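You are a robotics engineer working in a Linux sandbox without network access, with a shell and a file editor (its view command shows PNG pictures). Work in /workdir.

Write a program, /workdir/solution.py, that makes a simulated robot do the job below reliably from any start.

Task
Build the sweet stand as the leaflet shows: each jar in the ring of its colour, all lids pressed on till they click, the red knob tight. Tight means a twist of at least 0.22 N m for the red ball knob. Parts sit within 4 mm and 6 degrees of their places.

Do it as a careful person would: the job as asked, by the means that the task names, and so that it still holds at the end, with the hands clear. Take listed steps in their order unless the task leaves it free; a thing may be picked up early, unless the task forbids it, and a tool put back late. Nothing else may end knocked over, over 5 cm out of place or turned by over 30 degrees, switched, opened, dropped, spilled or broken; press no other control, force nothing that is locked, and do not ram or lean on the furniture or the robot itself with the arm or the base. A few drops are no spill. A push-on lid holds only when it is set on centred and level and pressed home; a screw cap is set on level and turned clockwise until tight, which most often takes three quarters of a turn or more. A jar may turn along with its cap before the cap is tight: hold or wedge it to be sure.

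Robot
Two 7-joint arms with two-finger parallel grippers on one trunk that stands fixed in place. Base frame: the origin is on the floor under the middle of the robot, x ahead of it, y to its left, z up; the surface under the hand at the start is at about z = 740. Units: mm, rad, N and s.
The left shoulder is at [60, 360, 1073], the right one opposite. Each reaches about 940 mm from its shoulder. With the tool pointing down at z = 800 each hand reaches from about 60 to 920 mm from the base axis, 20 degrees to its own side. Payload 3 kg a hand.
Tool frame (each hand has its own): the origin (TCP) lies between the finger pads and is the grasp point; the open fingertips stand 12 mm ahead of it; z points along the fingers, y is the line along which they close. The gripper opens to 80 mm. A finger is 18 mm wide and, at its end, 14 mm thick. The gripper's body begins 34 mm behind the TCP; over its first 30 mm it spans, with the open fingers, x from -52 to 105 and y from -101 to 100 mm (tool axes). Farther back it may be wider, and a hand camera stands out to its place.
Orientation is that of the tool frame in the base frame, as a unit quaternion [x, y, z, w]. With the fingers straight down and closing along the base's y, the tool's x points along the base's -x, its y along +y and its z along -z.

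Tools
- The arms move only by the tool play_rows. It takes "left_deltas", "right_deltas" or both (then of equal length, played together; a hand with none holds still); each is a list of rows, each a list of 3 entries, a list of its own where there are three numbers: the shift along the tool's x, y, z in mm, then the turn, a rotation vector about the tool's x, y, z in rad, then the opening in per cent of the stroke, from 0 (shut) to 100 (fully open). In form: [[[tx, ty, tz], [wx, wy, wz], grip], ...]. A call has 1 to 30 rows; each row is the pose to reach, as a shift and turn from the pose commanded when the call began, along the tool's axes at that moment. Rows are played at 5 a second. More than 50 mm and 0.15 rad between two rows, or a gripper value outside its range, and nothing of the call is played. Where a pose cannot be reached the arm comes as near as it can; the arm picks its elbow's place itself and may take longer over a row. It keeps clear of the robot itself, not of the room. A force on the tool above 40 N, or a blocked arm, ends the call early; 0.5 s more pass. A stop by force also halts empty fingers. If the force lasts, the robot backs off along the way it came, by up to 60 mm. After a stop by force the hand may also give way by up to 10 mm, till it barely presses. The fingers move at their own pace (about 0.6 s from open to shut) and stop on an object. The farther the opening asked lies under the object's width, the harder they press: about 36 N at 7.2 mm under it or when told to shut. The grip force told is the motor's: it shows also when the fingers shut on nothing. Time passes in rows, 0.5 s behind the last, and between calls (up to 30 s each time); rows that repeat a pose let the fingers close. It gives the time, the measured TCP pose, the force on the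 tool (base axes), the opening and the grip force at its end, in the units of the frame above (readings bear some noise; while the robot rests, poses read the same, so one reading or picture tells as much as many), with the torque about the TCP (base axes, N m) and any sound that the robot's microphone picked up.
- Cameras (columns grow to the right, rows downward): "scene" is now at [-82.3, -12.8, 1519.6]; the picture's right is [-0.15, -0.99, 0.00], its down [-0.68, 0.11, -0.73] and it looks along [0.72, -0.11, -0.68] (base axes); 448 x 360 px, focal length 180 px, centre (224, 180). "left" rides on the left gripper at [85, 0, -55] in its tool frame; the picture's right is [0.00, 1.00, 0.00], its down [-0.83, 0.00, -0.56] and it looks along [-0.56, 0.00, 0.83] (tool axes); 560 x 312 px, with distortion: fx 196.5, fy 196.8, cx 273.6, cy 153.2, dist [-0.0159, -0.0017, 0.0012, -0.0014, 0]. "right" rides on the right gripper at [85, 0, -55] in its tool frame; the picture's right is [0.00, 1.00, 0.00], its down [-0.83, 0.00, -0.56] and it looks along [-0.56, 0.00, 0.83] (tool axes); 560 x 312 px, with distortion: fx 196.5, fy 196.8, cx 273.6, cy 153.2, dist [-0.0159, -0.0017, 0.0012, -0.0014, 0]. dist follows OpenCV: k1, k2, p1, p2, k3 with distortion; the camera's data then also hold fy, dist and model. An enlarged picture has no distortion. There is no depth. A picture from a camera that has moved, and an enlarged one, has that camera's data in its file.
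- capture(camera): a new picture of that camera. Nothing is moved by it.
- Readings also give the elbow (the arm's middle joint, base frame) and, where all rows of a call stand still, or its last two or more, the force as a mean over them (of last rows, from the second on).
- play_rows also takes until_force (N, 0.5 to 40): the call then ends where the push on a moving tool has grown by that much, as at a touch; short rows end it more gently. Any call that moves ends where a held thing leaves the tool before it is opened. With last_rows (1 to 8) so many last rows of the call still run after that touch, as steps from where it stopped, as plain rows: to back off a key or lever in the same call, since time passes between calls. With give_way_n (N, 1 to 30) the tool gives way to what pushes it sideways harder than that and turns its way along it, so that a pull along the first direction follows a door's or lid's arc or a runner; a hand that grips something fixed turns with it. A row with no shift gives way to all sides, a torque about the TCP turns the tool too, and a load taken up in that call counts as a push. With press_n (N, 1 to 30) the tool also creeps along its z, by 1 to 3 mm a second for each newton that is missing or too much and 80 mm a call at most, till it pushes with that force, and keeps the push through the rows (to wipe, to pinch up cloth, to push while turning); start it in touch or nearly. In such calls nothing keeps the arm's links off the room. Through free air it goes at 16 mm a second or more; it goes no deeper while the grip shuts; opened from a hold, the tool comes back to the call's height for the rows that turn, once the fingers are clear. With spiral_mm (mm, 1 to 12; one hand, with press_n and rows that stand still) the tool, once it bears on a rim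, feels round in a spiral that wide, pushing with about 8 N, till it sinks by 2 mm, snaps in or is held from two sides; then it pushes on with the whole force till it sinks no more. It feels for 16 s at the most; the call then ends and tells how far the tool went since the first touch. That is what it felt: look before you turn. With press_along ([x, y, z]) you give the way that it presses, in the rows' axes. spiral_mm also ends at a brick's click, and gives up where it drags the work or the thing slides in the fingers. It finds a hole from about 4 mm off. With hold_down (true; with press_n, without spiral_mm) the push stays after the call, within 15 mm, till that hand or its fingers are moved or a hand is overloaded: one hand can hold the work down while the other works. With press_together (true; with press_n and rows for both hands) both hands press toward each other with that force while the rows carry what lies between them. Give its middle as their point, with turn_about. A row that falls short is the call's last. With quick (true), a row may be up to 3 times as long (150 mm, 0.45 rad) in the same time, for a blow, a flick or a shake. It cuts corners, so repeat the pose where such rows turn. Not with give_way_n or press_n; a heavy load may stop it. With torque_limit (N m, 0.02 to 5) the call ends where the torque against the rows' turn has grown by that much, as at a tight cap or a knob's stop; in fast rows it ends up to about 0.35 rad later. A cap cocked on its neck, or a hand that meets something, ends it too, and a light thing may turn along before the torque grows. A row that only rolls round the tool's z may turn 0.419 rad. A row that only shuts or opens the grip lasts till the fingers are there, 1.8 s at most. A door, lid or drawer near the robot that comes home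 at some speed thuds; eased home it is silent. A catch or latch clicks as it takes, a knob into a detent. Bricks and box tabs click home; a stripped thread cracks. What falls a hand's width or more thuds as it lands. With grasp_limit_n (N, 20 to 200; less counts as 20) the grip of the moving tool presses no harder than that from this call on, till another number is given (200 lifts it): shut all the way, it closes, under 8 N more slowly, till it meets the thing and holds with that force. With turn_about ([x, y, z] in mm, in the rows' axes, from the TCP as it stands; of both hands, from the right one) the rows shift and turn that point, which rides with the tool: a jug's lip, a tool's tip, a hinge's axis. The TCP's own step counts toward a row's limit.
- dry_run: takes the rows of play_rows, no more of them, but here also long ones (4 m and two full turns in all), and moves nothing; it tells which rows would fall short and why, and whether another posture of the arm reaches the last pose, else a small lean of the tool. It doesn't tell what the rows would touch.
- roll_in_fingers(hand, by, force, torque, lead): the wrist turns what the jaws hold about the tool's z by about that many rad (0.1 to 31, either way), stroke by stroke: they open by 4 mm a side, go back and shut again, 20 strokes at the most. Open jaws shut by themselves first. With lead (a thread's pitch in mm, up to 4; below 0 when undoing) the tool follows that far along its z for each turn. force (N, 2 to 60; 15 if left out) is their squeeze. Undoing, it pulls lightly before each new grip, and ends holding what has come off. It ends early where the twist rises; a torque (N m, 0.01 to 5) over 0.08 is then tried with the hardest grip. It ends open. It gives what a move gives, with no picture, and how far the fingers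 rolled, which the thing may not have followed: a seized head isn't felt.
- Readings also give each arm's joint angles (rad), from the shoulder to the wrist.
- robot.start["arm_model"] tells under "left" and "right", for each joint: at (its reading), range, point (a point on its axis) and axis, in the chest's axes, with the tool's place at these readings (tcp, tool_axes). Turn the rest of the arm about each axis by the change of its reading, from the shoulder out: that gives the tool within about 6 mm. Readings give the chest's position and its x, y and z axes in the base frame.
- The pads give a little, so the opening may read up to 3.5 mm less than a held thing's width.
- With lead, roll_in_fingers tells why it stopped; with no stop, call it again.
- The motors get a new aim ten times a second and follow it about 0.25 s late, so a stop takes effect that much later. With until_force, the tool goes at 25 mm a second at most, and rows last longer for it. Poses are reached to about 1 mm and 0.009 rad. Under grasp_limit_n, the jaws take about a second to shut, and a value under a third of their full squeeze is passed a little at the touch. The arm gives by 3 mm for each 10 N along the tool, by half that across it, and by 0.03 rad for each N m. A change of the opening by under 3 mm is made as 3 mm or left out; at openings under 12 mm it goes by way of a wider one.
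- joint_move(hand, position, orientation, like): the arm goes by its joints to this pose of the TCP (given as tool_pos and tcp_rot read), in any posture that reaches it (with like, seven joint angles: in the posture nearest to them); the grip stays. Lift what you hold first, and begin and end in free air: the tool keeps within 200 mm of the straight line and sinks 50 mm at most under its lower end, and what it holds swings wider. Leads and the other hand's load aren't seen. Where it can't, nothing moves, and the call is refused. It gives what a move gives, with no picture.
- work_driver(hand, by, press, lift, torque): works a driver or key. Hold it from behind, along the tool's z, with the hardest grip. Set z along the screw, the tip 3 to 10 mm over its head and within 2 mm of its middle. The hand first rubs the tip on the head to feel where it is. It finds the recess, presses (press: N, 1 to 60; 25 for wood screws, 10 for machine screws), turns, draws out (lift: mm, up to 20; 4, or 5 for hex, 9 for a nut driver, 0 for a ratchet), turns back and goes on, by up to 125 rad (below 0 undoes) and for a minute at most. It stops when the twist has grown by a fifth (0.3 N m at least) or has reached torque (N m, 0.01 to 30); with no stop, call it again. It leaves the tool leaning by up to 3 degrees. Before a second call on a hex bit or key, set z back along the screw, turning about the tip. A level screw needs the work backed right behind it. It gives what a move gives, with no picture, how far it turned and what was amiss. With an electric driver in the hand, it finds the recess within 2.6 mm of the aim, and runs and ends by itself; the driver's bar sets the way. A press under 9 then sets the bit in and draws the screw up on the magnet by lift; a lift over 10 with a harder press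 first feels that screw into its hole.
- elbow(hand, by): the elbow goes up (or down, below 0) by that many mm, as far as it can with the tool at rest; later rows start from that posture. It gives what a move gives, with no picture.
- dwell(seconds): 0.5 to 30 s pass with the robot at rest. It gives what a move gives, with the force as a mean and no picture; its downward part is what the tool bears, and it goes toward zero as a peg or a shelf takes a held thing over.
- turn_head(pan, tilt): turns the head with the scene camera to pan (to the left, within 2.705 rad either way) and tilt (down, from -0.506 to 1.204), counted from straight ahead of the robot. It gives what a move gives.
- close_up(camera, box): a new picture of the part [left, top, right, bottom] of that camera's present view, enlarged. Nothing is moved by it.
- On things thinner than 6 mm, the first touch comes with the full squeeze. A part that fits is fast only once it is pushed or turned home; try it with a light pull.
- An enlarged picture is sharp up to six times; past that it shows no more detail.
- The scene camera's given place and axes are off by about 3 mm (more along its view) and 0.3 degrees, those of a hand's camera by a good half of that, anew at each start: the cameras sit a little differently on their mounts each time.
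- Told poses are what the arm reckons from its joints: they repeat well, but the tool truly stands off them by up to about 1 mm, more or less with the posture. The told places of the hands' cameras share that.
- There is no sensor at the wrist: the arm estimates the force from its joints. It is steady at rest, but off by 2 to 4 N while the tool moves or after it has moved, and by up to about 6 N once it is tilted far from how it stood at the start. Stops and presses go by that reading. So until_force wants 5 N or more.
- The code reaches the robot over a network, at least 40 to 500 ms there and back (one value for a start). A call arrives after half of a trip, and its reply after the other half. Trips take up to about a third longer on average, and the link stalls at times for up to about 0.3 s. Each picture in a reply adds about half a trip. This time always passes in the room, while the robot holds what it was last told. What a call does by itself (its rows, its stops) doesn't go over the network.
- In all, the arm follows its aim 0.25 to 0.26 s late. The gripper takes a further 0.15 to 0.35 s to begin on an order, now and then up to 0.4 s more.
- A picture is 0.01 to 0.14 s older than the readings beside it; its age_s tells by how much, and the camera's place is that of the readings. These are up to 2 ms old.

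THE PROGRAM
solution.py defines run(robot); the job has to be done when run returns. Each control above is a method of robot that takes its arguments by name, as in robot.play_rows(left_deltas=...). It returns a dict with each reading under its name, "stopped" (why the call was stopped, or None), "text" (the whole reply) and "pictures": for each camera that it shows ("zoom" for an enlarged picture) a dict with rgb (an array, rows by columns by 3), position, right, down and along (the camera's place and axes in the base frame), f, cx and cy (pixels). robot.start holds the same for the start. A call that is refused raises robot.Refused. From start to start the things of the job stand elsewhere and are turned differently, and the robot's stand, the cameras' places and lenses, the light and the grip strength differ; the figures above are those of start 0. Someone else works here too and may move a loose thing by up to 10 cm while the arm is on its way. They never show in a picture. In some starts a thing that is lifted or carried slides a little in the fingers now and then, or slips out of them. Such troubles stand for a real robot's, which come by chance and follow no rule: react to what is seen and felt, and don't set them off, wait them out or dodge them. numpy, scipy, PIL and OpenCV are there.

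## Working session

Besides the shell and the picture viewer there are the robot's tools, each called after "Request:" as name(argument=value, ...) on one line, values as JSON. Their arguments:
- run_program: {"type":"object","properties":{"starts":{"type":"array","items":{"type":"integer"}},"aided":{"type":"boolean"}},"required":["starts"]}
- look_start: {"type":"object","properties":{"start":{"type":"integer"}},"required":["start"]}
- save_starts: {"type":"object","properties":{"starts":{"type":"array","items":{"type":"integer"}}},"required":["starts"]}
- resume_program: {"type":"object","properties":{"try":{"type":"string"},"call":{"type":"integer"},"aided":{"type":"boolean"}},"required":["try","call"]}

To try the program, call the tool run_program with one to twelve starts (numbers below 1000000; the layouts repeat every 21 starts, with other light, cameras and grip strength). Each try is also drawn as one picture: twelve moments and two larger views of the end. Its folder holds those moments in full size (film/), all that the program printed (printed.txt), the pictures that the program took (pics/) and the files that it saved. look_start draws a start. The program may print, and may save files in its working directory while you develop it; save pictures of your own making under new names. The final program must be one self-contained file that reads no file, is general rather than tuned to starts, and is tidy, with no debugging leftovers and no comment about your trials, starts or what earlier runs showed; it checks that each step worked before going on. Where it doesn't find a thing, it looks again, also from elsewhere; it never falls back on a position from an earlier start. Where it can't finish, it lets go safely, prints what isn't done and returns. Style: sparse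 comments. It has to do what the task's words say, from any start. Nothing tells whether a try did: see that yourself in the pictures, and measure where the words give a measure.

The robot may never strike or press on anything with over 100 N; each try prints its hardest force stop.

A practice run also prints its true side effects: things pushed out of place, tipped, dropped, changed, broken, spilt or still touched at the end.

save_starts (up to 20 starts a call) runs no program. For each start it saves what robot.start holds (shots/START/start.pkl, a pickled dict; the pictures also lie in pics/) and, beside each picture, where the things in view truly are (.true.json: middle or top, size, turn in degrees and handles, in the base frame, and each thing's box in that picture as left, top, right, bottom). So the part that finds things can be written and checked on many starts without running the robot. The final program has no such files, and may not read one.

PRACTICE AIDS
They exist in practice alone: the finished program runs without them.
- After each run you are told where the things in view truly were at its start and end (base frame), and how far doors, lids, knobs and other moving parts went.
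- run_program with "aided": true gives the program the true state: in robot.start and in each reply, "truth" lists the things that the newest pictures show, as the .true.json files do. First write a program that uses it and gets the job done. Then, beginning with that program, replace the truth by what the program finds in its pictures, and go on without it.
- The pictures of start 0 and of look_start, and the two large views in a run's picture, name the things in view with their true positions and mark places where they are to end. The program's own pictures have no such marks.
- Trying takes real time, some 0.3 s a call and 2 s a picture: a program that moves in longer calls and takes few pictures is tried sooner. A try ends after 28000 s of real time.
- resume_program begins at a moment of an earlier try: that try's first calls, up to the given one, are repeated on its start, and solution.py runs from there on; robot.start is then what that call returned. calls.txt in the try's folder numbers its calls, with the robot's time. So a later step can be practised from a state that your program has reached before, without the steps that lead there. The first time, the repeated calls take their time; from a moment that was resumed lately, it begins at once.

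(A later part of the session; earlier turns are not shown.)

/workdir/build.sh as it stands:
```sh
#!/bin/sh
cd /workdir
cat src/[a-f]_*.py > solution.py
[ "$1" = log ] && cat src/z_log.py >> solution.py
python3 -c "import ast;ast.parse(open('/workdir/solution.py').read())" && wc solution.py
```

```bash
cd /workdir; cat src/e_survey.py; cat src/z_log.py
```

```text
class TopView:
    """Pictures from above, laid on level planes over the table."""
    STEP = 2.0
    CELLS = np.stack(np.meshgrid(np.arange(440, 1000, STEP), np.arange(-760, 440, STEP), indexing='ij'), -1)

    def __init__(self, views):
        self.views = views
        self.room = np.full(self.CELLS.shape[:2], np.inf)

    def layers(self, z):
        cells = np.dstack([self.CELLS, np.full(self.CELLS.shape[:2], z)])
        for view in self.views:
            pixels = view.project(cells)
            yield view.sample(view.tones, pixels), view.sample(view.free, pixels) > 0.9

    @staticmethod
    def slope(image, blur):
        down, right = np.gradient(cv2.GaussianBlur(image.astype(np.float32), (0, 0), blur))
        return down + 1j * right

    def offsets(self, reach):
        steps = self.STEP * np.arange(-int(reach / self.STEP), int(reach / self.STEP) + 1)
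        return np.add.outer(steps, 1j * steps)

    def at(self, image, cells):
        return image[tuple(((cells - self.CELLS[0, 0]) / self.STEP).astype(int).T)]

    def ridge(self, distance):
        return np.maximum(0, 1 - abs(distance) / self.STEP)

    def edges(self, z, mix, blur, power):
        """Directions of the edges at a height, as complex numbers; with power 2 it does not matter which side is brighter."""
        total, count = 0, 0.7
        for tones, seen in self.layers(z):
            slope = self.slope(tones @ mix, blur)
            total, count = total + seen * (-slope / (abs(slope) + 0.025)) ** power, count + seen
        return total / count

    def circles(self, z, radii, mix, blur=0.7, power=1):
        """How well level circles are outlined around each cell; a negative radius is a hole."""
        offset, kernel = self.offsets(max(radii) + 4), 0
        for r in radii:
            rim = self.ridge(abs(offset) - abs(r))
            kernel = kernel + rim / rim.sum() * (-np.sign(r) * np.exp(-1j * np.angle(offset))) ** power
        return fftconvolve(self.edges(z, mix, blur, power), kernel / len(radii), 'same').real

    def bars(self, z, length, radius):
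        """How well a lying tube is outlined around each cell."""
        edges, best = self.edges(z, LIGHT, 0.6, 2), -1
        for turn in np.exp(1j * np.arange(0, np.pi, 10 / length)):
            offset = self.offsets(length / 2 + 6) / turn
            along, across = abs(offset.real) - length / 2, abs(offset.imag) - radius
            kernel = 2 * self.ridge(along) * (across < 0) - self.ridge(across) * (along < 0)
            best = np.maximum(best, fftconvolve(edges, kernel / abs(kernel).sum() / turn ** 2, 'same').real)
        return best

    def sweets(self, z):
        """How lumpy and of what colour each cell is."""
        lumps, colour, count = 0, 0, 1e-6
        for tones, seen in self.layers(z):
            slope = self.slope(tones @ LIGHT, 0.5)
            slope = seen * slope / (abs(slope) + 0.06)
            energy, a, b = (cv2.GaussianBlur(m, (0, 0), 3) for m in (abs(slope) ** 2, (slope ** 2).real, (slope ** 2).imag))
            lumps, count = lumps + seen * np.log(energy - np.hypot(a, b) + 0.01), count + seen
            colour = colour + seen[..., None] * (tones - tones.mean(2, keepdims=True))
        lumps = np.exp((lumps + 0.3 * np.log(0.01)) / (count + 0.3))
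        return cv2.GaussianBlur(lumps, (0, 0), 5), cv2.GaussianBlur(colour / count[..., None], (0, 0), 4)

    def trays(self):
        """The two blue trays, the left one first; none unless both are seen."""
        blue, count = 0, 1e-6
        for tones, seen in self.layers(TABLE + 10):
            blue, count = blue + seen * (tones[..., 2] - tones[..., 0] > 0.25), count + seen
        yaws, covers = np.arange(-9, 9.1, 1.5) * DEG, []
        for yaw in yaws:
            offset = self.offsets(200) * np.exp(-1j * yaw)
            inside = (abs(offset.real) < TRAY_SIZE[0] / 2) & (abs(offset.imag) < TRAY_SIZE[1] / 2)
            covers.append(fftconvolve(blue / count, inside / inside.sum(), 'same'))
        trays = []
        for side in (1, -1):
            cover = np.array(covers) * (side * (self.CELLS[..., 1] + 170) > 150)
            k, i, j = np.unravel_index(cover.argmax(), cover.shape)
            if cover.max() > 0.2:
                trays.append(Tray(self.CELLS[i, j], yaws[k]))
        return trays if len(trays) == 2 else []

    def likeness(self, part, level):
        """How much each cell looks like the middle of this part, standing or fallen on a level."""
        if part.kind is JAR:
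            lumps, colours = self.sweets(level + 42)
            return 2 * lumps * np.exp(-(norm(colours - COLOURS[part.colour]) / 0.4) ** 2)
        if part.kind in (LONG, SHORT):
            return np.maximum(self.bars(level + 10, part.height, 10), self.circles(level + part.height, [10, -5.5], LIGHT, 0.5))
        if part.kind is KNOB:
            return self.circles(level + 19, [17], tone('red'), 1)
        if part.kind is LID:
            return np.maximum(self.circles(level + 10, [25], LIGHT, power=2), self.circles(level + 23, [23], LIGHT, power=2))
        return self.circles(level + TIER_PLATE, [part.radius], LIGHT, power=2)

    def claim(self, score, radius, least):
        """The best cell that no other part takes up, if it is good enough."""
        score = np.where(self.room > radius - 4, score, -1)
        if score.max() < least:
            return None
        cell = self.CELLS.reshape(-1, 2)[score.argmax()]
        self.keep_off(cell, radius)
        return cell

    def keep_off(self, pos, radius):
        self.room = np.minimum(self.room, norm(self.CELLS - pos[:2]) - radius)

    def find(self, parts, trays):
        """Fits for those of the parts that are seen standing on the table or the trays."""
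        lumps, colours = self.sweets(TABLE + 55)
        detectors = {
            BASE: lambda: (self.circles(TABLE + PLATE, [112], LIGHT, power=2), 0.3),
            TIER: lambda: (self.circles(TABLE + 8, [86], LIGHT), 0.48),
            LONG: lambda: (self.circles(TABLE + 127, [10, -5.5], LIGHT, 0.5), 0.43),
            SHORT: lambda: (self.circles(TABLE + 62, [10, -5.5], LIGHT, 0.5), 0.45),
            LID: lambda: (self.circles(TABLE + 14, [25.5], LIGHT) - lumps / 2, 0.44),
            KNOB: lambda: (self.circles(TABLE + 24, [17], tone('red'), 1) - lumps, 0.35)}
        found = {}
        for kind, detector in detectors.items():
            wanted = [part for part in parts if part.kind is kind]
            if wanted:
                score, least = detector()
                found.update({part: self.claim(score, part.radius, least) for part in wanted})
        jars = [part for part in parts if part.kind is JAR]
        lumps[(self.CELLS[..., 0] > 900) & (self.CELLS[..., 1] < -200)] = 0
        cells = [cell for cell in (self.claim(lumps, 24, 0.18) for _ in jars) if cell is not None]
        if cells:
            misfit = norm(self.at(colours, cells)[:, None] - [COLOURS[jar.colour] for jar in jars])
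            found.update({jars[j]: cells[i] for i, j in zip(*linear_sum_assignment(misfit ** 2)) if misfit[i, j] < 0.4})
        return {part: self.refine(part, cell, trays) for part, cell in found.items() if cell is not None}

    def refine(self, part, cell, trays):
        pos = np.append(cell, TABLE if part.kind is BASE else floor_at(cell, trays))
        if part.kind not in (BASE, TIER):
            span = 8 if part.kind is JAR else 4
            return match(self.views, part.outline, pos, np.eye(3), [X, Y], (span, span))
        turns = rot_z(np.arange(0, 360, 3) * DEG)
        merit = [sum(view.agreement(*edges[1:]).sum() for view in self.views
                     for edges in [view.edges(part.outline, pos, R, ())] if len(edges[0])) for R in turns]
        return match(self.views, part.outline, pos, turns[np.argmax(merit)], [X, Y, TURN], (4, 4, 4))


import pickle, time, sys, traceback
np.set_printoptions(precision=1, suppress=True, linewidth=200)
LOG, ST = [], dict(n=0, truth=[], t=0.0)
OUT = open('log.txt', 'w')
_print = print
def say(*a): _print(*a, file=OUT, flush=True)
def print(*a): _print(f'[{ST["t"]:.0f}]', *a); say(f'[{ST["t"]:.0f}] >>>', *a)
_match, _read, _View, _call = match, Arm.read, View.__init__, Arm.call
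def picture(self, arm, box):
    o = self.robot.close_up(camera=arm.side, box=[int(round(e)) for e in box]); ST['n'] += 1
    ST['truth'] = o.get('truth') or []; p = o['pictures']['zoom']
    if 'heard' in o['text']: say('    ! in picture', o['text'])
    LOG.append(dict(k='pic', n=ST['n'], side=arm.side, opening=arm.opening, p=arm.p, R=arm.R, truth=ST['truth'], mount=arm.mount, held=arm.held and arm.held.name, t=ST['t'],
                    cam={k: v for k, v in p.items() if k != 'rgb'}, by=[f.name for f in traceback.extract_stack()[-7:-1]]))
    return p
Scene.picture = picture
def vinit(self, p, m): _View(self, p, m); self.n = ST['n']
View.__init__ = vinit
def true_of(part, pos):
    key = {'base': 'stand base', 'rod': 'stand base', 'upper tier': 'upper tier', 'long sleeve': 'long', 'short sleeve': 'short', 'lid': 'jar lid', 'knob': 'knob'}.get(part, part.split()[0] + ' sweet')
    c = [t for t in ST['truth'] if key in t['name']]
    if not c: return None
    P = lambda t: np.array([*t['centre'][:2], t['foot_top_z'][0]])
    t = min(c, key=lambda t: norm(P(t) - pos))
    return None if part == 'lid' and norm(P(t) - pos) > 30 else (P(t), t['yaw'] + 90, t['tilt'])
def match(views, outline, pos, R, motions, spans, blockers=()):
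    out = _match(views, outline, pos, R, motions, spans, blockers)
    f = sys._getframe(1); by = f.f_code.co_name
    if by == 'fit': by = f.f_back.f_code.co_name
    if by in ('fit_resting', 'fit_freely'): return out
    name = outline.__self__.name if hasattr(outline, '__self__') else outline.__name__
    tr = true_of(name, out[0])
    LOG.append(dict(k='match', by=by, name=name, outline=outline.__name__, ns=[v.n for v in views], pos=pos, R=R, motions=motions, spans=spans, blockers=blockers if by != 'fit_freely' else (), out=tuple(out), true=tr))
    if by not in ('survey', '<listcomp>', 'fit_freely') and not (by == 'refine' and ST['n'] < 12) or by == 'fit_freely' and out[2] > 0.4:
        e = '' if tr is None else f'err {out[0] - tr[0]} prior {pos - tr[0]}' + (f' yaw {wrap(heading(out[1]) - tr[1] * DEG) / DEG:.1f}' if name in ('base', 'upper tier') else '') + (f' truetilt {tr[2]}' if tr[2] else '')
        say(f'    #{views[0].n} {by} {name} share {out[2]:.2f}{"" if out[3] else " hidden"} moved {out[0] - pos} tilt {tilt(out[1]) / DEG:.1f} {e}')
    return out
def read(self, reply):
    ST['t'] = reply['time']
    x = [l for l in reply['text'].split('\n') if l.startswith('heard') or 'left the tool' in l or 'short' in l or 'limit' in l or 'rolled' in l or 'twist' in l or 'block' in l]
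    if x: say('    !', ST['t'], x, reply[self.side + '_tool_pos'], reply[self.side + '_opening'], [f.name for f in traceback.extract_stack()[-7:-2]])
    if any('limit' in l or 'thud' in l or 'crack' in l for l in x): print(x)
    return _read(self, reply)
Arm.read = read
def call(self, tool, **k):
    try: return _call(self, tool, **k)
    except Refusal as e: say('    ! refused', e, self.p, self.q.tolist(), k); raise
Arm.call = call
def traced(cls, name, show):
    f = getattr(cls, name)
    def g(self, *a, **k):
        t = time.process_time(); r = f(self, *a, **k); say(f'  [{ST["t"]:.0f}] {name}', show(self, a, r), f'cpu {time.process_time() - t:.1f}'); return r
    setattr(cls, name, g)
def yp(R): return round(np.arctan2(-R[2, 0], -R[2, 2]) / DEG), round(np.arctan2(-R[0, 1], R[1, 1]) / DEG)
traced(Handling, 'plan', lambda s, a, r: (a[0].name, a[0].pos.round().tolist(), r and (r[0].height, yp(r.take.R), yp(r.put.R))))
traced(Handling, 'relay', lambda s, a, r: (a[0].name, r, a[0].pos))
traced(Handling, 'clear_way', lambda s, a, r: (a[0].name, r))
traced(Scene, 'seek', lambda s, a, r: (a[0].name, a[1], '->', r.pos, round(tilt(r.R) / DEG), round(r.share, 2), r.points))
traced(Handling, 'take', lambda s, a, r: (a[0].side, a[1].name, a[0].opening))
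traced(Handling, 'sink', lambda s, a, r: f'{a[1]:.0f} {r:.1f} force {a[0].force}')
traced(Scene, 'survey', lambda s, a, r: [p.name for p in s.parts if p.pos is None or p.astray])
traced(Scene, 'search', lambda s, a, r: (a[0].name, a[0].pos, round(tilt(a[0].R) / DEG), a[0].pos is not None and true_of(a[0].name, a[0].pos)))
for n in ('seat_jar', 'close_jar', 'thread', 'start_knob', 'tighten'): traced(Job, n, lambda s, a, r: a[0].name + ' DONE')
_run = run
def run(robot):
    try: _run(robot)
    finally: pickle.dump(LOG, open('log.pkl', 'wb')); print('cpu', round(time.process_time()))
```

```bash
cd /workdir; sed -n 1,350p src/f_job.py
```

```text
HOVER = 90.0
SIDESTEPS = [np.zeros(3)] + [polar(r, a + turn, 0) for r, turn in ((1.6, 0), (2.8, 30), (3.2, 0)) for a in range(0, 360, 60)]
LOOKOUTS = {'left': [(660, 330, 180), (820, 230, 180), (660, 120, 180), (810, 30, 170)],
            'right': [(660, -560, 180), (820, -440, 180), (660, -310, 180), (800, -130, -170), (640, -50, -170)]}
PARKING = {'left': (430, 300, 1080), 'right': (430, -480, 1080)}
TWIST, THREAD_PITCH = 0.38, 1.25
ASLANT = 52 * DEG


class Plan(NamedTuple):
    grasp: Grasp
    height: float  # of the pads over the foot
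    take: Stance
    put: Stance


class Scene:
    """Knows where the parts are, and looks for them."""

    def __init__(self, robot):
        self.robot = robot
        self.left, self.right = self.arms = Arm(robot, 'left'), Arm(robot, 'right')
        self.base, self.rod = Part('base', BASE), Part('rod', ROD)
        self.tier, self.knob = Part('upper tier', TIER), Part('knob', KNOB)
        self.long, self.short = Part('long sleeve', LONG), Part('short sleeve', SHORT)
        self.jars = {colour: Part(colour + ' jar', JAR, colour) for colour in COLOURS}
        self.lids = [Part('lid', LID) for _ in COLOURS]
        self.parts = [self.base, self.rod, self.tier, self.long, self.short, self.knob, *self.jars.values(), *self.lids]
        self.trays, self.obstacles, self.overviews = [], {}, []
        self.rng = np.random.default_rng(0)

    def known(self, *skip):
        return [part for part in self.parts if part.pos is not None and part not in skip]

    def cylinders(self, *skip):
        return [cylinder for part in self.known(*skip) for cylinder in part.cylinders()]

    def space(self, arm, *skip):
        other = self.left if arm is self.right else self.right
        unseen = [] if self.base.on_stand else [(760, -170, 110, TABLE, 1015), (780, 150, 200, TABLE, 875)]
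        return Space(self.cylinders(arm.held, *skip) + [*self.obstacles.values()] + unseen + other.cylinders(), self.trays)

    def go(self, arm, poses):
        """Goes to the easiest of these poses of the tool; tells whether there was one within reach."""
        space = self.space(arm)
        postures = np.vstack([arm.postures(p, R) for p, R in poses])
        if not len(postures):
            return False
        cost = arm.strain(postures, space) + 0.05 * norm(postures - arm.q)
        for i in cost.argsort()[:200]:
            if np.isfinite(cost[i]) and arm.gaps(postures[i], space)[0] > 10:
                arm.travel(postures[i], space)
                return True
        return False

    def park(self, arm):
        if not arm.parked:
            arm.parked = self.go(arm, [(np.array(PARKING[arm.side]), attitude(yaw * DEG, 0.0)) for yaw in (-30, 0, 30)])

    def call_on(self, arm):
        self.park(self.left if arm is self.right else self.right)

    def picture(self, arm, box):
        return self.robot.close_up(camera=arm.side, box=[int(round(edge)) for edge in box])['pictures']['zoom']

    def calibrate(self, arm):
        """Finds how the camera sits on the hand, from the pads of the open fingers."""
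        mount, share = mount_from(self.picture(arm, (134, 156, 414, 312)))
        if share > 0.5:
            arm.mount = mount

    def look(self, arm, points, margin):
        """An enlarged view of these points and a margin round them, with the fingers masked."""
        d = (np.array(points) - arm.p - arm.R @ CAMERA) @ arm.R @ CAMERA_AXES
        depth = np.maximum(d[:, 2:], 40)
        pixels, pad = PICTURE / 2 - [6, 3] + FOCAL * d[:, :2] / depth, FOCAL * margin / depth
        low, high = np.maximum((pixels - pad).min(0), 0), np.minimum((pixels + pad).max(0), PICTURE)
        size = PICTURE * np.clip(max(*((high - low) / PICTURE), FOCAL / depth.min() / 3.8), 0.2, 1)
        corner = np.clip((low + high - size) / 2, 0, PICTURE - size)
        view = View(self.picture(arm, np.r_[corner, corner + size]), arm.mount)
        view.cover_hand(arm.opening)
        return view

    def inspect(self, arm, point, height=150.0, margin=50, aside=polar(28, 180, 0)):
        """A view of the point from a height over it and a little aside."""
        self.call_on(arm)
        for height in (height, height + 60, height + 120):
            eye = point + aside + height * UP
            turns = attitude(YAWS[::4], np.arctan2(-aside @ rot_z(YAWS[::4]), height)[:, 0] - 19 * DEG)
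            if self.go(arm, [(eye - R @ CAMERA, R) for R in turns]):
                return self.look(arm, [point], margin)
        raise Trouble('no place to look from')

    def move_stand(self, pos, R):
        if not self.base.on_stand:
            self.base.pos = self.rod.pos = pos
            self.base.on_stand = self.rod.on_stand = True
        origin, turn = self.base.pos, R @ self.base.R.T
        for part in self.parts:
            if part.on_stand:
                part.pos, part.R = pos + turn @ (part.pos - origin), turn @ part.R

    def locate(self, part, view, span):
        """Measures where a part stands; one that is hidden from this view keeps its place."""
        fit = part.fit([view], span, self.cylinders(part))
        if fit.points and fit.share < max(0.25, 0.45 - 0.07 * part.misses):
            part.misses += 1
            part.astray = (part.on_stand or part.misses > 1) and part.kind not in (BASE, ROD)
            raise Trouble(f'the {part.name} is not where it was')
        if part is self.base:
            self.move_stand(fit.pos, fit.R)
        else:
            part.pos, part.R = fit.pos, fit.R

    def overview(self, spread):
        views = []
        for arm in self.arms:
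            self.call_on(arm)
            for x, y, yaw in LOOKOUTS[arm.side]:
                R = attitude(yaw * DEG, -24 * DEG)
                eye = np.r_[[x, y] + self.rng.uniform(-spread, spread, 2), 1180]
                if self.go(arm, [(eye - R @ CAMERA, R)]):
                    views.append(View(self.picture(arm, (82, 0, 466, 214)), arm.mount))
        return views

    def survey(self):
        """Finds the trays, the base and the parts beside it from above; new and moved ones anywhere on the table."""
        for part in self.known():
            part.astray |= part.lies()
        parts = [part for part in self.parts if part is self.base or not (part.on_stand or part.astray or part is self.rod)]
        for spread in (15 * self.base.on_stand, 40, 40):
            self.overviews = self.overview(spread)
            top = TopView(self.overviews)
            self.trays = self.trays or top.trays()
            if not self.trays:
                continue
            parts = [part for part in parts if part.pos is None or part.fit(top.views, 3, self.cylinders(part)).share < 0.5]
            for part in self.known(*parts):
                if not part.astray and (part is self.base or not part.on_stand):
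                    top.keep_off(part.pos, part.radius)
            for part, fit in top.find(parts, self.trays).items():
                parts.remove(part)
                if part is not self.base:
                    part.pos, part.R = fit.pos, fit.R
                    part.astray = fit.share < 0.38 or part is self.knob and part.misses > 0
                elif not part.on_stand or norm(fit.pos - part.pos) > 4:
                    self.move_stand(fit.pos, fit.R)
                if part.kind in (LONG, SHORT):
                    self.obstacles.setdefault('peg of the ' + part.name, (*part.pos[:2], 6, TABLE, TABLE + 35))
            if all(part.pos is not None for part in parts):
                break
        if not self.base.on_stand:
            raise Trouble('the trays and the base are not found')
        for part in parts:
            part.astray = part is not self.base

    def levels(self, part, xy):
        """Heights at which a fallen part may lie about here."""
        under = [other for other in self.known(part) if other.radius > 20 and not other.lies()
                 and norm(xy - other.pos[:2]) < other.radius + 15]
        tops = [other.pos[2] + max(top for r, _, top in other.kind.shape if r > 20) - 4 for other in under]
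        covered = any(norm(xy - other.pos[:2]) < other.radius - 15 for other in under)
        return np.unique(np.round(tops + ([] if covered else [floor_at(xy, self.trays)])))

    def has_room(self, part, middle):
        solid = [cylinder for cylinder in self.cylinders(part) if cylinder[2] > 9]
        twins = [other for other in self.known(part) if other.kind is part.kind]
        return gap_to(solid, middle[None], 0) > -3 and all(norm(middle - twin.middle()) > 14 for twin in twins)

    def hints(self, part, views, levels):
        """Places in these views that look like the part and are not taken, as cell and level, the likeliest first."""
        found = []
        for level in levels:
            top = TopView(views)
            likeness = top.likeness(part, level)
            for plate in {self.base, self.tier} & {*self.known(part)} if part.kind is LID else ():
                for colour in LOWER if plate is self.base else UPPER:
                    top.keep_off(plate.ring(colour), 5)
            for _ in range(20):
                cell = top.claim(likeness, 14, 0.15)
                if cell is None:
                    break
                fits = abs(self.levels(part, cell) - level).min(initial=9) < 5
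                if fits and self.has_room(part, np.r_[cell, level + min(part.radius, part.height / 2)]):
                    found.append((top.at(likeness, cell), cell, level))
        return [entry[1:] for entry in sorted(found, key=lambda entry: -entry[0])]

    def seek(self, part, place):
        """The best fit for the part in close views round a place."""
        near_seat = part.seat is not None and norm((place - part.seat)[:2]) < 60
        middle = np.r_[place[:2], part.seat[2] if near_seat else TABLE] + min(part.height / 2, 40) * UP
        arm, views = self.left if place[1] > 50 else self.right, []
        for azimuth in (180, 70, -70, 130, -130):
            if len(views) < 3:
                with suppress(Trouble):
                    views.append(self.inspect(arm, middle, 230, 75 + part.radius, polar(70, azimuth, 0)))
        blockers, R = np.array([c for c in self.cylinders(part) if norm(c[:2] - place[:2]) < 150 + c[2]]), rot_z(heading(part.R))
        best, most = Fit(place, R, 0.0), 0
        if len(views) < 2:
            return best
        tiles = [place[:2] + 30 * np.array([i, j]) for i in range(-3, 4) for j in range(-3, 4) if np.hypot(i, j) < 3.1]
        levels = {level for xy in tiles for level in self.levels(part, xy)}
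        rounds = [[(part.seat, R, 6)]] if near_seat else []
        rounds += [[(*pose, 10) for pose in part.rests(*hint)] for hint in self.hints(part, views, levels)[:4]]
        rounds += [[(np.r_[xy, level], R, 16) for xy in tiles for level in self.levels(part, xy)]]
        for guesses in rounds:
            fits = [part.fit_resting(views, *guess, blockers) for guess in guesses]
            fits = [fit for fit in fits if fit.points > 70 and self.has_room(part, part.middle(fit))]
            for rough in sorted(fits, key=lambda fit: -fit.share)[:4]:
                fit = part.fit_freely(views, rough.pos, rough.R, blockers)
                if fit.share + rough.share / 2 > most:
                    best, most = fit, fit.share + rough.share / 2
            if best.share > part.kind.proof + 0.1:
                break
        return best

    def places_to_look(self, part):
        if part.pos is not None:
            yield part.middle()
        hints = self.hints(part, self.overviews, (TABLE + 2, TABLE + PLATE + 4))
        on_table = [np.r_[cell, level] for cell, level in hints if cell[0] > self.trays[0].middle[0] - 215]
        yield from on_table[:3]

    def search(self, part):
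        """Looks closely for a part round its last place, then wherever the overview shows something like it."""
        part.astray = False
        for place in self.places_to_look(part):
            fit = self.seek(part, place)
            if fit.share > part.kind.proof:
                part.pos, part.R = fit.pos, fit.R if tilt(fit.R) > 3 * DEG else rot_z(heading(fit.R))
                offset = part.middle() - self.base.pos
                part.on_stand = offset[2] > PLATE + 6 and norm(offset[:2]) < self.base.radius
                return
        print(f'the {part.name} is not found')
        if not part.fitted:
            part.pos, part.on_stand = None, False


class Handling(Scene):
    """Takes parts, carries them and puts them down."""

    def takes(self, arm, part, *skip):
        """A function of a grasp and a pitch against the part's axis: each yaw's cost and stance for taking the part."""
        space, axis = self.space(arm, part, *skip), part.R[:, 2] @ rot_z(YAWS)
        lean = np.where(abs(axis[:, 1]) < 0.5, np.arctan2(axis[:, 0], axis[:, 2]), np.nan)
        rise = part.kind.rise if part.on_stand else HOVER

        @cache
        def options(grasp, pitch):
            costs, stances = arm.approaches(part.grip_point(grasp.level(pitch)), pitch - lean, grasp.opening, rise, space)
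            costs += (25 + 200 * part.lies()) * axis[:, 1] ** 2
            return np.where(costs > 2.5 + part.misses, np.inf, costs), stances

        return options

    def puts(self, arm, part, goal, rise, support=None):
        """The same for standing the part at goal. A lid held by its rim is let go aslant and tips upright."""
        space = self.space(arm, part, support)

        @cache
        def options(grasp, pitch):
            height = grasp.level(pitch)
            if part.kind is LID and grasp.width > 40:
                height, pitch = part.radius, pitch - np.sign(pitch) * ASLANT
            return arm.approaches(goal + height * UP, pitch, grasp.width + 10, rise, space)

        return options

    def plan(self, part, holds, takes, puts):
        """The best of these ways to hold the part, or None."""
        best, least = None, np.inf
        turn = round(wrap(heading(self.base.R) - heading(part.R)) / (YAWS[1] - YAWS[0]))
        for dislike, grasp, pitch in holds:
            if least < 0.3 + dislike or np.isinf(takes(grasp, pitch)[0].min()):
                continue
            (take, take_stances), (put, put_stances) = takes(grasp, pitch), puts(grasp, pitch)
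            i, j = take.argmin(), put.argmin()
            if part.kind is TIER:
                i = (take + np.roll(put, -turn)).argmin()
                j = (i + turn) % len(YAWS)
            if take[i] + put[j] + dislike < least:
                best, least = Plan(grasp, grasp.level(pitch), take_stances[i], put_stances[j]), take[i] + put[j] + dislike
        return best

    def come_over(self, arm, stance):
        arm.travel(stance.posture, self.space(arm))
        arm.way_out = arm.p[2]

    def reach_round(self, arm, part, stance, height, opening):
        """Brings the open fingers round the part at a height over its foot, looking at it on the way."""
        planned, steep = Fit(part.pos, part.R, 1.0), stance.R[2, 0] > -0.7
        self.call_on(arm)
        arm.jaws(opening)
        if not steep:
            self.locate(part, self.inspect(arm, part.pos + part.height * part.R[:, 2]), 10)
        self.come_over(arm, stance)
        for attempt in range(4):
            before, span = part.pos, 5 if attempt else 10
            view = self.look(arm, [part.pos, part.pos + part.height * part.R[:, 2]], part.radius + span)
            self.locate(part, view, span if steep else 2)
            if norm(part.pos - planned.pos) > 12 or norm(part.R[:, 2] - planned.R[:, 2]) > 8 * DEG:
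                raise Trouble(f'the {part.name} has shifted')
            pads, top = part.grip_point(height), max(cylinder[4] for cylinder in part.cylinders())
            goal = pads - stance.R @ PAD + arm.p - view.p
            arm.jump(goal + (top + 16 - pads[2]) * UP, stance.R)
            if attempt and norm(part.pos - before) < 2.5:
                break
        arm.slide(goal - arm.p, 4, until_force=9)
        if norm(goal - arm.p) > 3:
            part.astray = True
            raise Trouble(f'the fingers met something at the {part.name}')
        return goal + stance.R @ PAD

    def take(self, arm, part, plan):
        """Takes the part and carries it over its goal."""
        grasp, height, take, put = plan
        pads = self.reach_round(arm, part, take, height, grasp.opening)
        axis = take.R.T @ part.R[:, 2]
        axes = Rotation.align_vectors([axis * [1, 0, 1]], [axis])[0].as_matrix() @ take.R.T @ part.R
        foot = arm.R.T @ (pads + part.pos - part.grip_point(height) - arm.p) * [1, 0, 1]
        arm.jaws(0)
        if abs(arm.opening - grasp.width) > 2.5:
            part.astray = part.on_stand
            raise Trouble(f'the {part.name} is not in the fingers')
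        arm.hold(part, foot, axes)
        part.on_stand, arm.heard = False, ''
        arm.back_out()
        self.come_over(arm, put)

    def check_hold(self, arm, view):
        """Measures how the held part sits in the fingers, in which it may have slid; tells whether it was seen."""
        part, pos, R = arm.held, view.p + view.R @ arm.foot, view.R @ arm.axes
        across, best = view.R[:, 1], None
        swing = turn_about(view.p + view.R @ PAD - pos, across)
        motions = [np.r_[np.cross(across, UP), 0, 0, 0], Z, swing, np.r_[across, 0, 0, 0], TURN][:4 + (part.kind is TIER)]
        for slid in np.arange(0, arm.slack(), 4):
            spans = (3, 3, min(2 + slid / 3, 6), 0.7, 2)[:len(motions)]
            fit = match([view], part.outline, pos - slid * UP, R, motions, spans, self.cylinders(part))
            if best is None or fit.share > max(best.share + 0.1, 0.55):
                best = fit
            if best.share > 0.72:
                break
        if best.share > 0.5:
            arm.hold(part, view.R.T @ (best.pos - view.p), view.R.T @ best.R)
            part.pos = best.pos
        return best.share > 0.5

    def levelled(self, arm, R):
```

```bash
cd /workdir; sed -n 351,700p src/f_job.py
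```

```text
        """These tool axes, turned so that the held part stands upright, and the tier in line with the base."""
        lean = np.cross(R @ arm.axes[:, 2], UP) @ R[:, 1]
        R = R @ rot_y(lean) if 1.2 * DEG < abs(lean) < 30 * DEG else R
        turn = wrap(heading(self.base.R) - heading(R @ arm.axes))
        return rot_z(turn) @ R if arm.held is self.tier and abs(turn) < 12 * DEG else R

    def sink(self, arm, z, step=1.2, force=6):
        """Lowers the held part till its foot is at z or it touches; tells how far above z it is."""
        for _ in range(8):
            drop = arm.foot_pos()[2] - z
            if drop < 1 or arm.slide(-min(drop, 30 * step) * UP, step, until_force=force)['stopped'] or drop <= 30 * step:
                break
        return arm.foot_pos()[2] - z

    def look_at_hold(self, arm):
        foot = arm.foot_pos()
        return self.check_hold(arm, self.look(arm, [foot - 10 * UP, foot + arm.held.height * UP], arm.held.radius + 12))

    def rests_within(self, arm, z, slack):
        """Whether the held part's foot is less than slack over z; it may have slid down to there."""
        if arm.foot_pos()[2] > z + slack:
            self.look_at_hold(arm)
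        return arm.foot_pos()[2] <= z + slack

    def line_up(self, R, mark, span, seat, height, depth=0):
        """Brings the held part's foot to a height over seat(), which follows the mark as it is seen."""
        arm, part = self.right, self.right.held
        for span in (span, 3):
            foot = arm.foot_pos()
            view = self.look(arm, [foot + part.height * UP, foot, seat() - depth * UP], part.radius + span + 8)
            self.check_hold(arm, view)
            if mark:
                self.locate(mark, view, span)
            R = self.levelled(arm, R)
            arm.jump(arm.p + seat() + height * UP - view.p - R @ arm.R.T @ view.R @ arm.foot, R)
        return R

    def enter(self, arm, R, z, slack):
        """Lowers the held part to z; where it catches higher than slack, tries again a little to the side."""
        start = arm.foot_pos()
        for sidestep in SIDESTEPS:
            if sidestep.any():
                arm.slide((start[2] - arm.foot_pos()[2]) * UP)
                arm.jump(start + sidestep - R @ arm.foot, R)
            self.sink(arm, z)
            if self.rests_within(arm, z, slack):
                return
        raise Trouble(f'the {arm.held.name} does not go in')

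    def release(self, arm, pos, on_stand=True):
        part = arm.held
        part.pos, part.R, part.on_stand = pos, rot_z(heading(part.R)), on_stand
        arm.hold(None)
        arm.jaws(arm.opening + 10)

    def free_spots(self, part):
        """Places on and between the trays where the part may stand for a while, the handiest first."""
        left, right = self.trays
        between = Tray((left.middle + right.middle) / 2, 0.0)
        others = np.array(self.cylinders(part) + [*self.obstacles.values()])
        spots = []
        for xy in TopView.CELLS[::10, ::10].reshape(-1, 2):
            depths = np.array([tray.depth(xy) for tray in (left, right, between)])
            room = min(*abs(depths[:2]) + 10, depths.max() + 10, *norm(others[:, :2] - xy) - others[:, 2])
            if room > part.radius + 22:
                spots.append((norm(xy - (600, -40)) - 3 * min(room - part.radius, 60), np.r_[xy, floor_at(xy, self.trays)]))
        chosen = []
        for _, spot in sorted(spots, key=lambda entry: entry[0]):
            if all(norm(spot - other) > 45 for other in chosen):
                chosen.append(spot)
        return chosen[:12]

    def set_down(self, arm, spot, R):
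        part = arm.held
        doubt = 0 if self.look_at_hold(arm) else min(arm.slack(), 15)
        R = self.levelled(arm, R)
        foot = spot + part.radius * np.sin(tilt(R @ arm.axes)) * UP
        arm.jump(foot + (18 + doubt) * UP - R @ arm.foot, R)
        self.sink(arm, foot[2] - 12)
        if not self.rests_within(arm, foot[2], 9 + doubt):
            self.obstacles['touched'] = (*spot[:2], 30, TABLE, arm.foot_pos()[2])
            raise Trouble(f'no room for the {part.name}')
        self.release(arm, np.r_[arm.foot_pos()[:2], spot[2]], on_stand=False)
        arm.back_out()

    def put_aside(self, arm):
        part = arm.held
        pitch = np.arctan2(-arm.axes[0, 2], -arm.axes[2, 2])
        grasp = Grasp((PAD - arm.foot) @ arm.axes[:, 2], arm.opening, arm.opening)
        turn = wrap(heading(self.base.R) - heading(attitude(YAWS, pitch + 0 * YAWS) @ arm.axes))
        for spot in self.free_spots(part):
            costs, stances = self.puts(arm, part, spot, HOVER)(grasp, pitch)
            i = (costs + (part is self.tier) * 3 * turn ** 2).argmin()
            if np.isfinite(costs[i]):
                self.come_over(arm, stances[i])
                return self.set_down(arm, spot, stances[i].R)
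        raise Trouble(f'no place to put the {part.name} down')

    def arms_for(self, part):
        return self.arms if part.pos[1] > -150 else [self.right]

    def relay(self, part, spots):
        """Stands the part on the first of these spots to which an arm can bring it; tells whether there was a way."""
        for arm in self.arms:
            self.park(arm)
        holds, takes = part.relay_holds(), {arm: self.takes(arm, part) for arm in self.arms_for(part)}
        takes = {arm: takes[arm] for arm in takes if any(np.isfinite(takes[arm](*hold[1:])[0].min()) for hold in holds)}
        for spot in spots if takes else []:
            for arm in takes:
                plan = self.plan(part, holds, takes[arm], self.puts(arm, part, spot, HOVER))
                if plan:
                    lay = part.lies()
                    self.take(arm, part, plan)
                    self.set_down(arm, spot, plan.put.R)
                    if lay:
                        self.search(part)
                    return True
        return False

    def move_closer(self, part, puts):
        """Stands the part up, and where the right arm can take it for fitting."""
        def handy(spot):
            twin = Part(part.name, part.kind)
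            twin.pos, twin.R = spot, self.base.R
            return self.plan(twin, part.fitting_holds(), self.takes(self.right, twin, part), puts)

        if not part.lies():
            return self.relay(part, filter(handy, self.free_spots(part)))
        for _ in range(2 if part.kind in (LONG, SHORT) else 1):
            if self.relay(part, chain(filter(handy, self.free_spots(part)), self.free_spots(part))):
                return True
            if part.kind in (LONG, SHORT):
                part.reverse()
        return False

    def clear_way(self, part):
        """Moves a loose part that bars the way to this one."""
        near = [other for other in self.known(part) if not other.on_stand and other is not self.tier
                and norm(other.middle() - part.middle()) < 190]
        near.sort(key=lambda other: norm(other.middle() - part.middle()))
        for count, other in enumerate(near, 1):
            for takes in (self.takes(arm, part, *near[:count]) for arm in self.arms_for(part)):
                if any(np.isfinite(takes(*hold[1:])[0].min()) for hold in part.relay_holds()):
                    return self.relay(other, [spot for spot in self.free_spots(other) if norm(spot - part.middle()) > 170])
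        return False

    def fetch(self, candidates, seat, support=None):
        """Carries the first of these parts that the right arm can fit over seat, and gives the tool's axes there."""
        for _ in range(5):
            candidates = [part for part in candidates if part.pos is not None]
            if not candidates:
                raise Trouble('a part is missing')
            self.call_on(self.right)
            puts = {part: self.puts(self.right, part, seat, part.kind.rise, support) for part in candidates}
            for part in candidates:
                plan = not part.lies() and self.plan(part, part.fitting_holds(), self.takes(self.right, part), puts[part])
                if plan:
                    part.seat = seat
                    self.take(self.right, part, plan)
                    return plan.put.R
            if not any(map(self.move_closer, candidates, puts.values())) and not any(map(self.clear_way, candidates)):
                break
        for part in candidates:
            part.misses += 1
        raise Trouble(f'no way to fetch the {candidates[0].name}')

    def free_hands(self):
        for arm in self.arms:
            if arm.held:
                arm.stay()
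                arm.back_out()
                self.put_aside(arm)
            elif arm.grip == 0:
                arm.jaws(arm.opening + 12)
            arm.back_out()


class Job(Handling):
    """The steps of the leaflet. Each may be begun again after a setback."""

    def seat_jar(self, jar):
        arm, plate = self.right, self.base if jar.colour in LOWER else self.tier

        def seat():
            return plate.ring(jar.colour)

        if not (jar.on_stand and jar.stands_at(seat())):
            R = self.line_up(self.fetch([jar], seat()), plate, 10, seat, RING_HEIGHT + 6)
            self.enter(arm, R, seat()[2] - 4, 8)
            self.release(arm, seat())
            arm.back_out()
            self.locate(jar, self.look(arm, [jar.pos, jar.pos + 40 * UP], 36), 3)
        jar.pos, jar.R, jar.fitted = np.r_[jar.pos[:2], seat()[2]], np.eye(3), True

    def close_jar(self, jar):
        arm = self.right

        def seat():
            return jar.pos + LID_SEAT * UP

        if any(lid.fitted and norm(lid.pos - seat()) < 15 for lid in self.lids):
            return
        lids = [lid for lid in self.lids if not lid.fitted and lid.pos is not None]
        lids.sort(key=lambda lid: -norm(lid.pos - arm.kin.shoulder))
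        fallen = [lid for lid in lids if (lid.on_stand or lid.lies()) and lid.misses < 2]
        R = self.line_up(self.fetch(fallen or lids, seat(), jar), jar, 3, seat, 15, LID_SEAT - 15)
        self.enter(arm, R, seat()[2] - 4, 9)
        for force in (20, 26, 30):
            if 'snap' not in arm.heard:
                arm.stay(8, press_n=force, press_along=(-arm.R[2]).tolist())
        if 'snap' not in arm.heard:
            arm.slide(-4 * UP, 0.3, until_force=9)
        if 'snap' not in arm.heard:
            raise Trouble(f'no click from the lid of the {jar.name}')
        arm.slide(0.25 * max(0, arm.force[2]) * UP)
        arm.held.fitted = True
        self.release(arm, seat())
        arm.back_out()

    def place(self, part):
        return self.rod.pos + STACK[part.kind] * UP

    def over_rod(self, part):
        """Fetches the part and lines it up just over the rod's tip."""
        mark = {SHORT: self.rod, KNOB: self.short}.get(part.kind)

        def tip():
            return np.r_[(mark or self.rod).pos[:2], TABLE + ROD_TOP]

        if not mark and not part.on_stand:
            self.locate(self.rod, self.inspect(self.right, tip()), 5)
        return self.line_up(self.fetch([part], self.place(part)), mark, 4, tip, 6, 25 if mark else 0)

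    def in_place(self, part):
        turned = abs(wrap(heading(part.R) - heading(self.base.R))) if part is self.tier else 0
        return part.on_stand and part.stands_at(self.place(part)) and turned < 3.5 * DEG

    def thread(self, part):
        arm, level = self.right, self.place(part)[2]
        if not self.in_place(part):
            self.enter(arm, self.over_rod(part), TABLE + ROD_TOP - 22, 3)
            self.sink(arm, level + 16, 4, 12)
            if self.sink(arm, level - 10) < 4 or not self.rests_within(arm, level, 14):
                raise Trouble(f'the {part.name} does not come to rest at its height')
            self.release(arm, self.place(part))
            arm.back_out()
            self.locate(part, self.inspect(arm, part.pos + part.height * UP, 1140 - level - part.height, 25 + part.radius), 3)
            if not self.in_place(part):
                raise Trouble(f'the {part.name} is off its place')
        part.pos, part.fitted = np.r_[part.pos[:2], level], True

    def start_knob(self, knob):
        """Turns the knob onto its thread, till it holds against a light pull."""
        if knob.fitted:
            return
        arm = self.right
        self.over_rod(knob)
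        start, tip = arm.foot_pos(), TABLE + ROD_TOP
        for sidestep in SIDESTEPS[:1] + SIDESTEPS[7:13]:
            arm.roll(-1.2 - arm.q[6])
            arm.jump(start + sidestep - arm.R @ arm.foot, arm.R)
            if self.sink(arm, tip - 7) > 2:
                arm.roll(2.8, press_n=5)
                low = arm.p[2]
                for _ in range(2):
                    arm.slide(6 * UP, 0.4, until_force=7)
                if arm.p[2] < low + 2:
                    knob.fitted = True
                    self.release(arm, np.r_[self.rod.pos[:2], tip - 2])
                    return arm.back_out()
            arm.slide((start[2] - arm.foot_pos()[2]) * UP)
        raise Trouble('the knob does not take the thread')

    def tighten(self, knob):
        arm, grasp = self.right, KNOB.grasps[0]
        costs, stances = self.puts(arm, knob, knob.pos, KNOB.rise)(grasp, 0.0)
        if np.isinf(costs.min()):
            raise Trouble('the knob is out of reach')
        self.reach_round(arm, knob, stances[costs.argmin()], grasp.height + 4, grasp.opening)
        rolled, stops = 0, 0
        for _ in range(6):
            reply = arm.call(self.robot.roll_in_fingers, hand=arm.side, by=20, force=20, torque=TWIST, lead=THREAD_PITCH)
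            rolled += reply['fingers rolled']
            stops = stops + 1 if 'rose to the torque' in reply['text'] else 0
            if stops >= (1 if rolled > 20 else 2):
                knob.pos = self.place(knob)
                arm.jaws(grasp.opening)
                return arm.back_out()
        raise Trouble('the knob does not come tight')

    def recover(self):
        self.free_hands()
        self.survey()
        for part in self.parts:
            if part.astray:
                self.search(part)

    def build(self):
        """Works through the steps; tells what is left undone."""
        lower, upper = ([self.jars[colour] for colour in rings] for rings in (LOWER, UPPER))
        stages = [(self.seat_jar, lower[:], 'in its ring'), (self.close_jar, lower, 'closed'),
                  *[(self.thread, [part], 'on the rod') for part in (self.long, self.tier, self.short)],
                  (self.start_knob, [self.knob], 'on the rod'), (self.tighten, [self.knob], 'tight'),
                  (self.seat_jar, upper[:], 'in its ring'), (self.close_jar, upper, 'closed')]
        for arm in self.arms:
            self.calibrate(arm)
        setbacks, unsure = 0, True
        for step, parts, _ in stages:
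            while parts and setbacks < 6:
                try:
                    if unsure:
                        self.recover()
                    unsure = False
                    step(parts[0])
                    parts.pop(0)
                    setbacks = 0
                except Trouble as trouble:
                    print('setback:', trouble)
                    setbacks, unsure = setbacks + 1, True
                    if setbacks % 2 == 0:
                        parts.append(parts.pop(0))
        return [f'the {part.name} is not {state}' for _, parts, state in stages for part in parts]

    def withdraw(self):
        """Clears both hands; what cannot be put aside is lowered where it is."""
        try:
            self.free_hands()
        except Trouble:
            for arm in self.arms:
                if arm.held:
                    arm.way_out = arm.p[2]
                    self.sink(arm, TABLE - 10, 3, 8)
                    self.release(arm, arm.foot_pos(), on_stand=False)
            self.free_hands()
        for arm in self.arms:
            self.park(arm)


def run(robot):
    job = Job(robot)
    undone = job.build()
    try:
        job.withdraw()
    except Trouble as trouble:
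        print('while withdrawing:', trouble)
    print('Not done: ' + '; '.join(undone) if undone else 'The stand is built.')
```

```bash
cd /workdir; cp -r src tmp/src_v4; ./build.sh; cat tmp/pt.py | head -50; ls runs tmp
```

```text
 1615 10200 79219 solution.py
"""stdin: '@@ file', then blocks '<<<<' old '====' new '>>>>'; in old, a line '....' stands for anything between."""
import sys,re
txt=sys.stdin.read(); files={}
for sec in re.split(r'^@@ ',txt,flags=re.M)[1:]:
    name,body=sec.split('\n',1); path='/workdir/src/'+name.strip()
    s=files.get(path) or open(path).read()
    for old,new in re.findall(r'^<<<<\n(.*?)^====\n(.*?)^>>>>$',body,flags=re.M|re.S):
        if '....\n' in old:
            a,b=old.split('....\n'); a=a.rstrip('\n'); b=b.rstrip('\n'); assert s.count(a)==1,(name,a,s.count(a))
            i=s.index(a); j=s.index(b,i); s=s[:i]+new+s[j:]
        else:
            o,n=old[:-1],new[:-1]
            if not new: o=old
            assert s.count(o)==1,(name,o,s.count(o)); s=s.replace(o,n)
    files[path]=s
for p,s in files.items(): open(p,'w').write(s)
print('patched',len(files))
runs:
002_start1
003_start0
004_start0
005_start7
006_start0
007_start0
008_start0
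009_start0
010_start1
010_start10
010_start2
010_start4
010_start7
010_start9
011_start0
012_start0
012_start1
012_start2
012_start4
012_start7
012_start9
013_start7
014_start7
015_start7
016_start0
016_start2
016_start4
016_start7
017_start0
018_start0
018_start2
018_start4
018_start7
019_start0
019_start1
019_start3
019_start5
019_start6
019_start8
020_start3
020_start7
021_start7

tmp:
bias.py
c006.npy
cal.py
cal2.py
cal3.py
cal4.py
col.py
dev.py
ed.py
exp4.py
exp5.py
far.py
flt.py
geo.py
k1.py
k2.py
l1.py
l2.py
l3.py
l4.py
m.png
m1.png
m2.png
mk.py
mock.py
mont.py
o1.txt
o2.txt
off.py
ov.py
pt.py
reach.py
rect.py
ref.pkl
ref0.pkl
ref1.pkl
rep.py
rep2.py
rep3.py
sheet.py
sheet_left.png
sheet_right.png
sheet_scene.png
show.py
slides.py
src_v1
src_v2
src_v3
src_v4
t1.py
t2.py
t3.py
t4.py
t5.py
t6.py
t7.py
t8.py
thr.py
v1.py
v2.py
```

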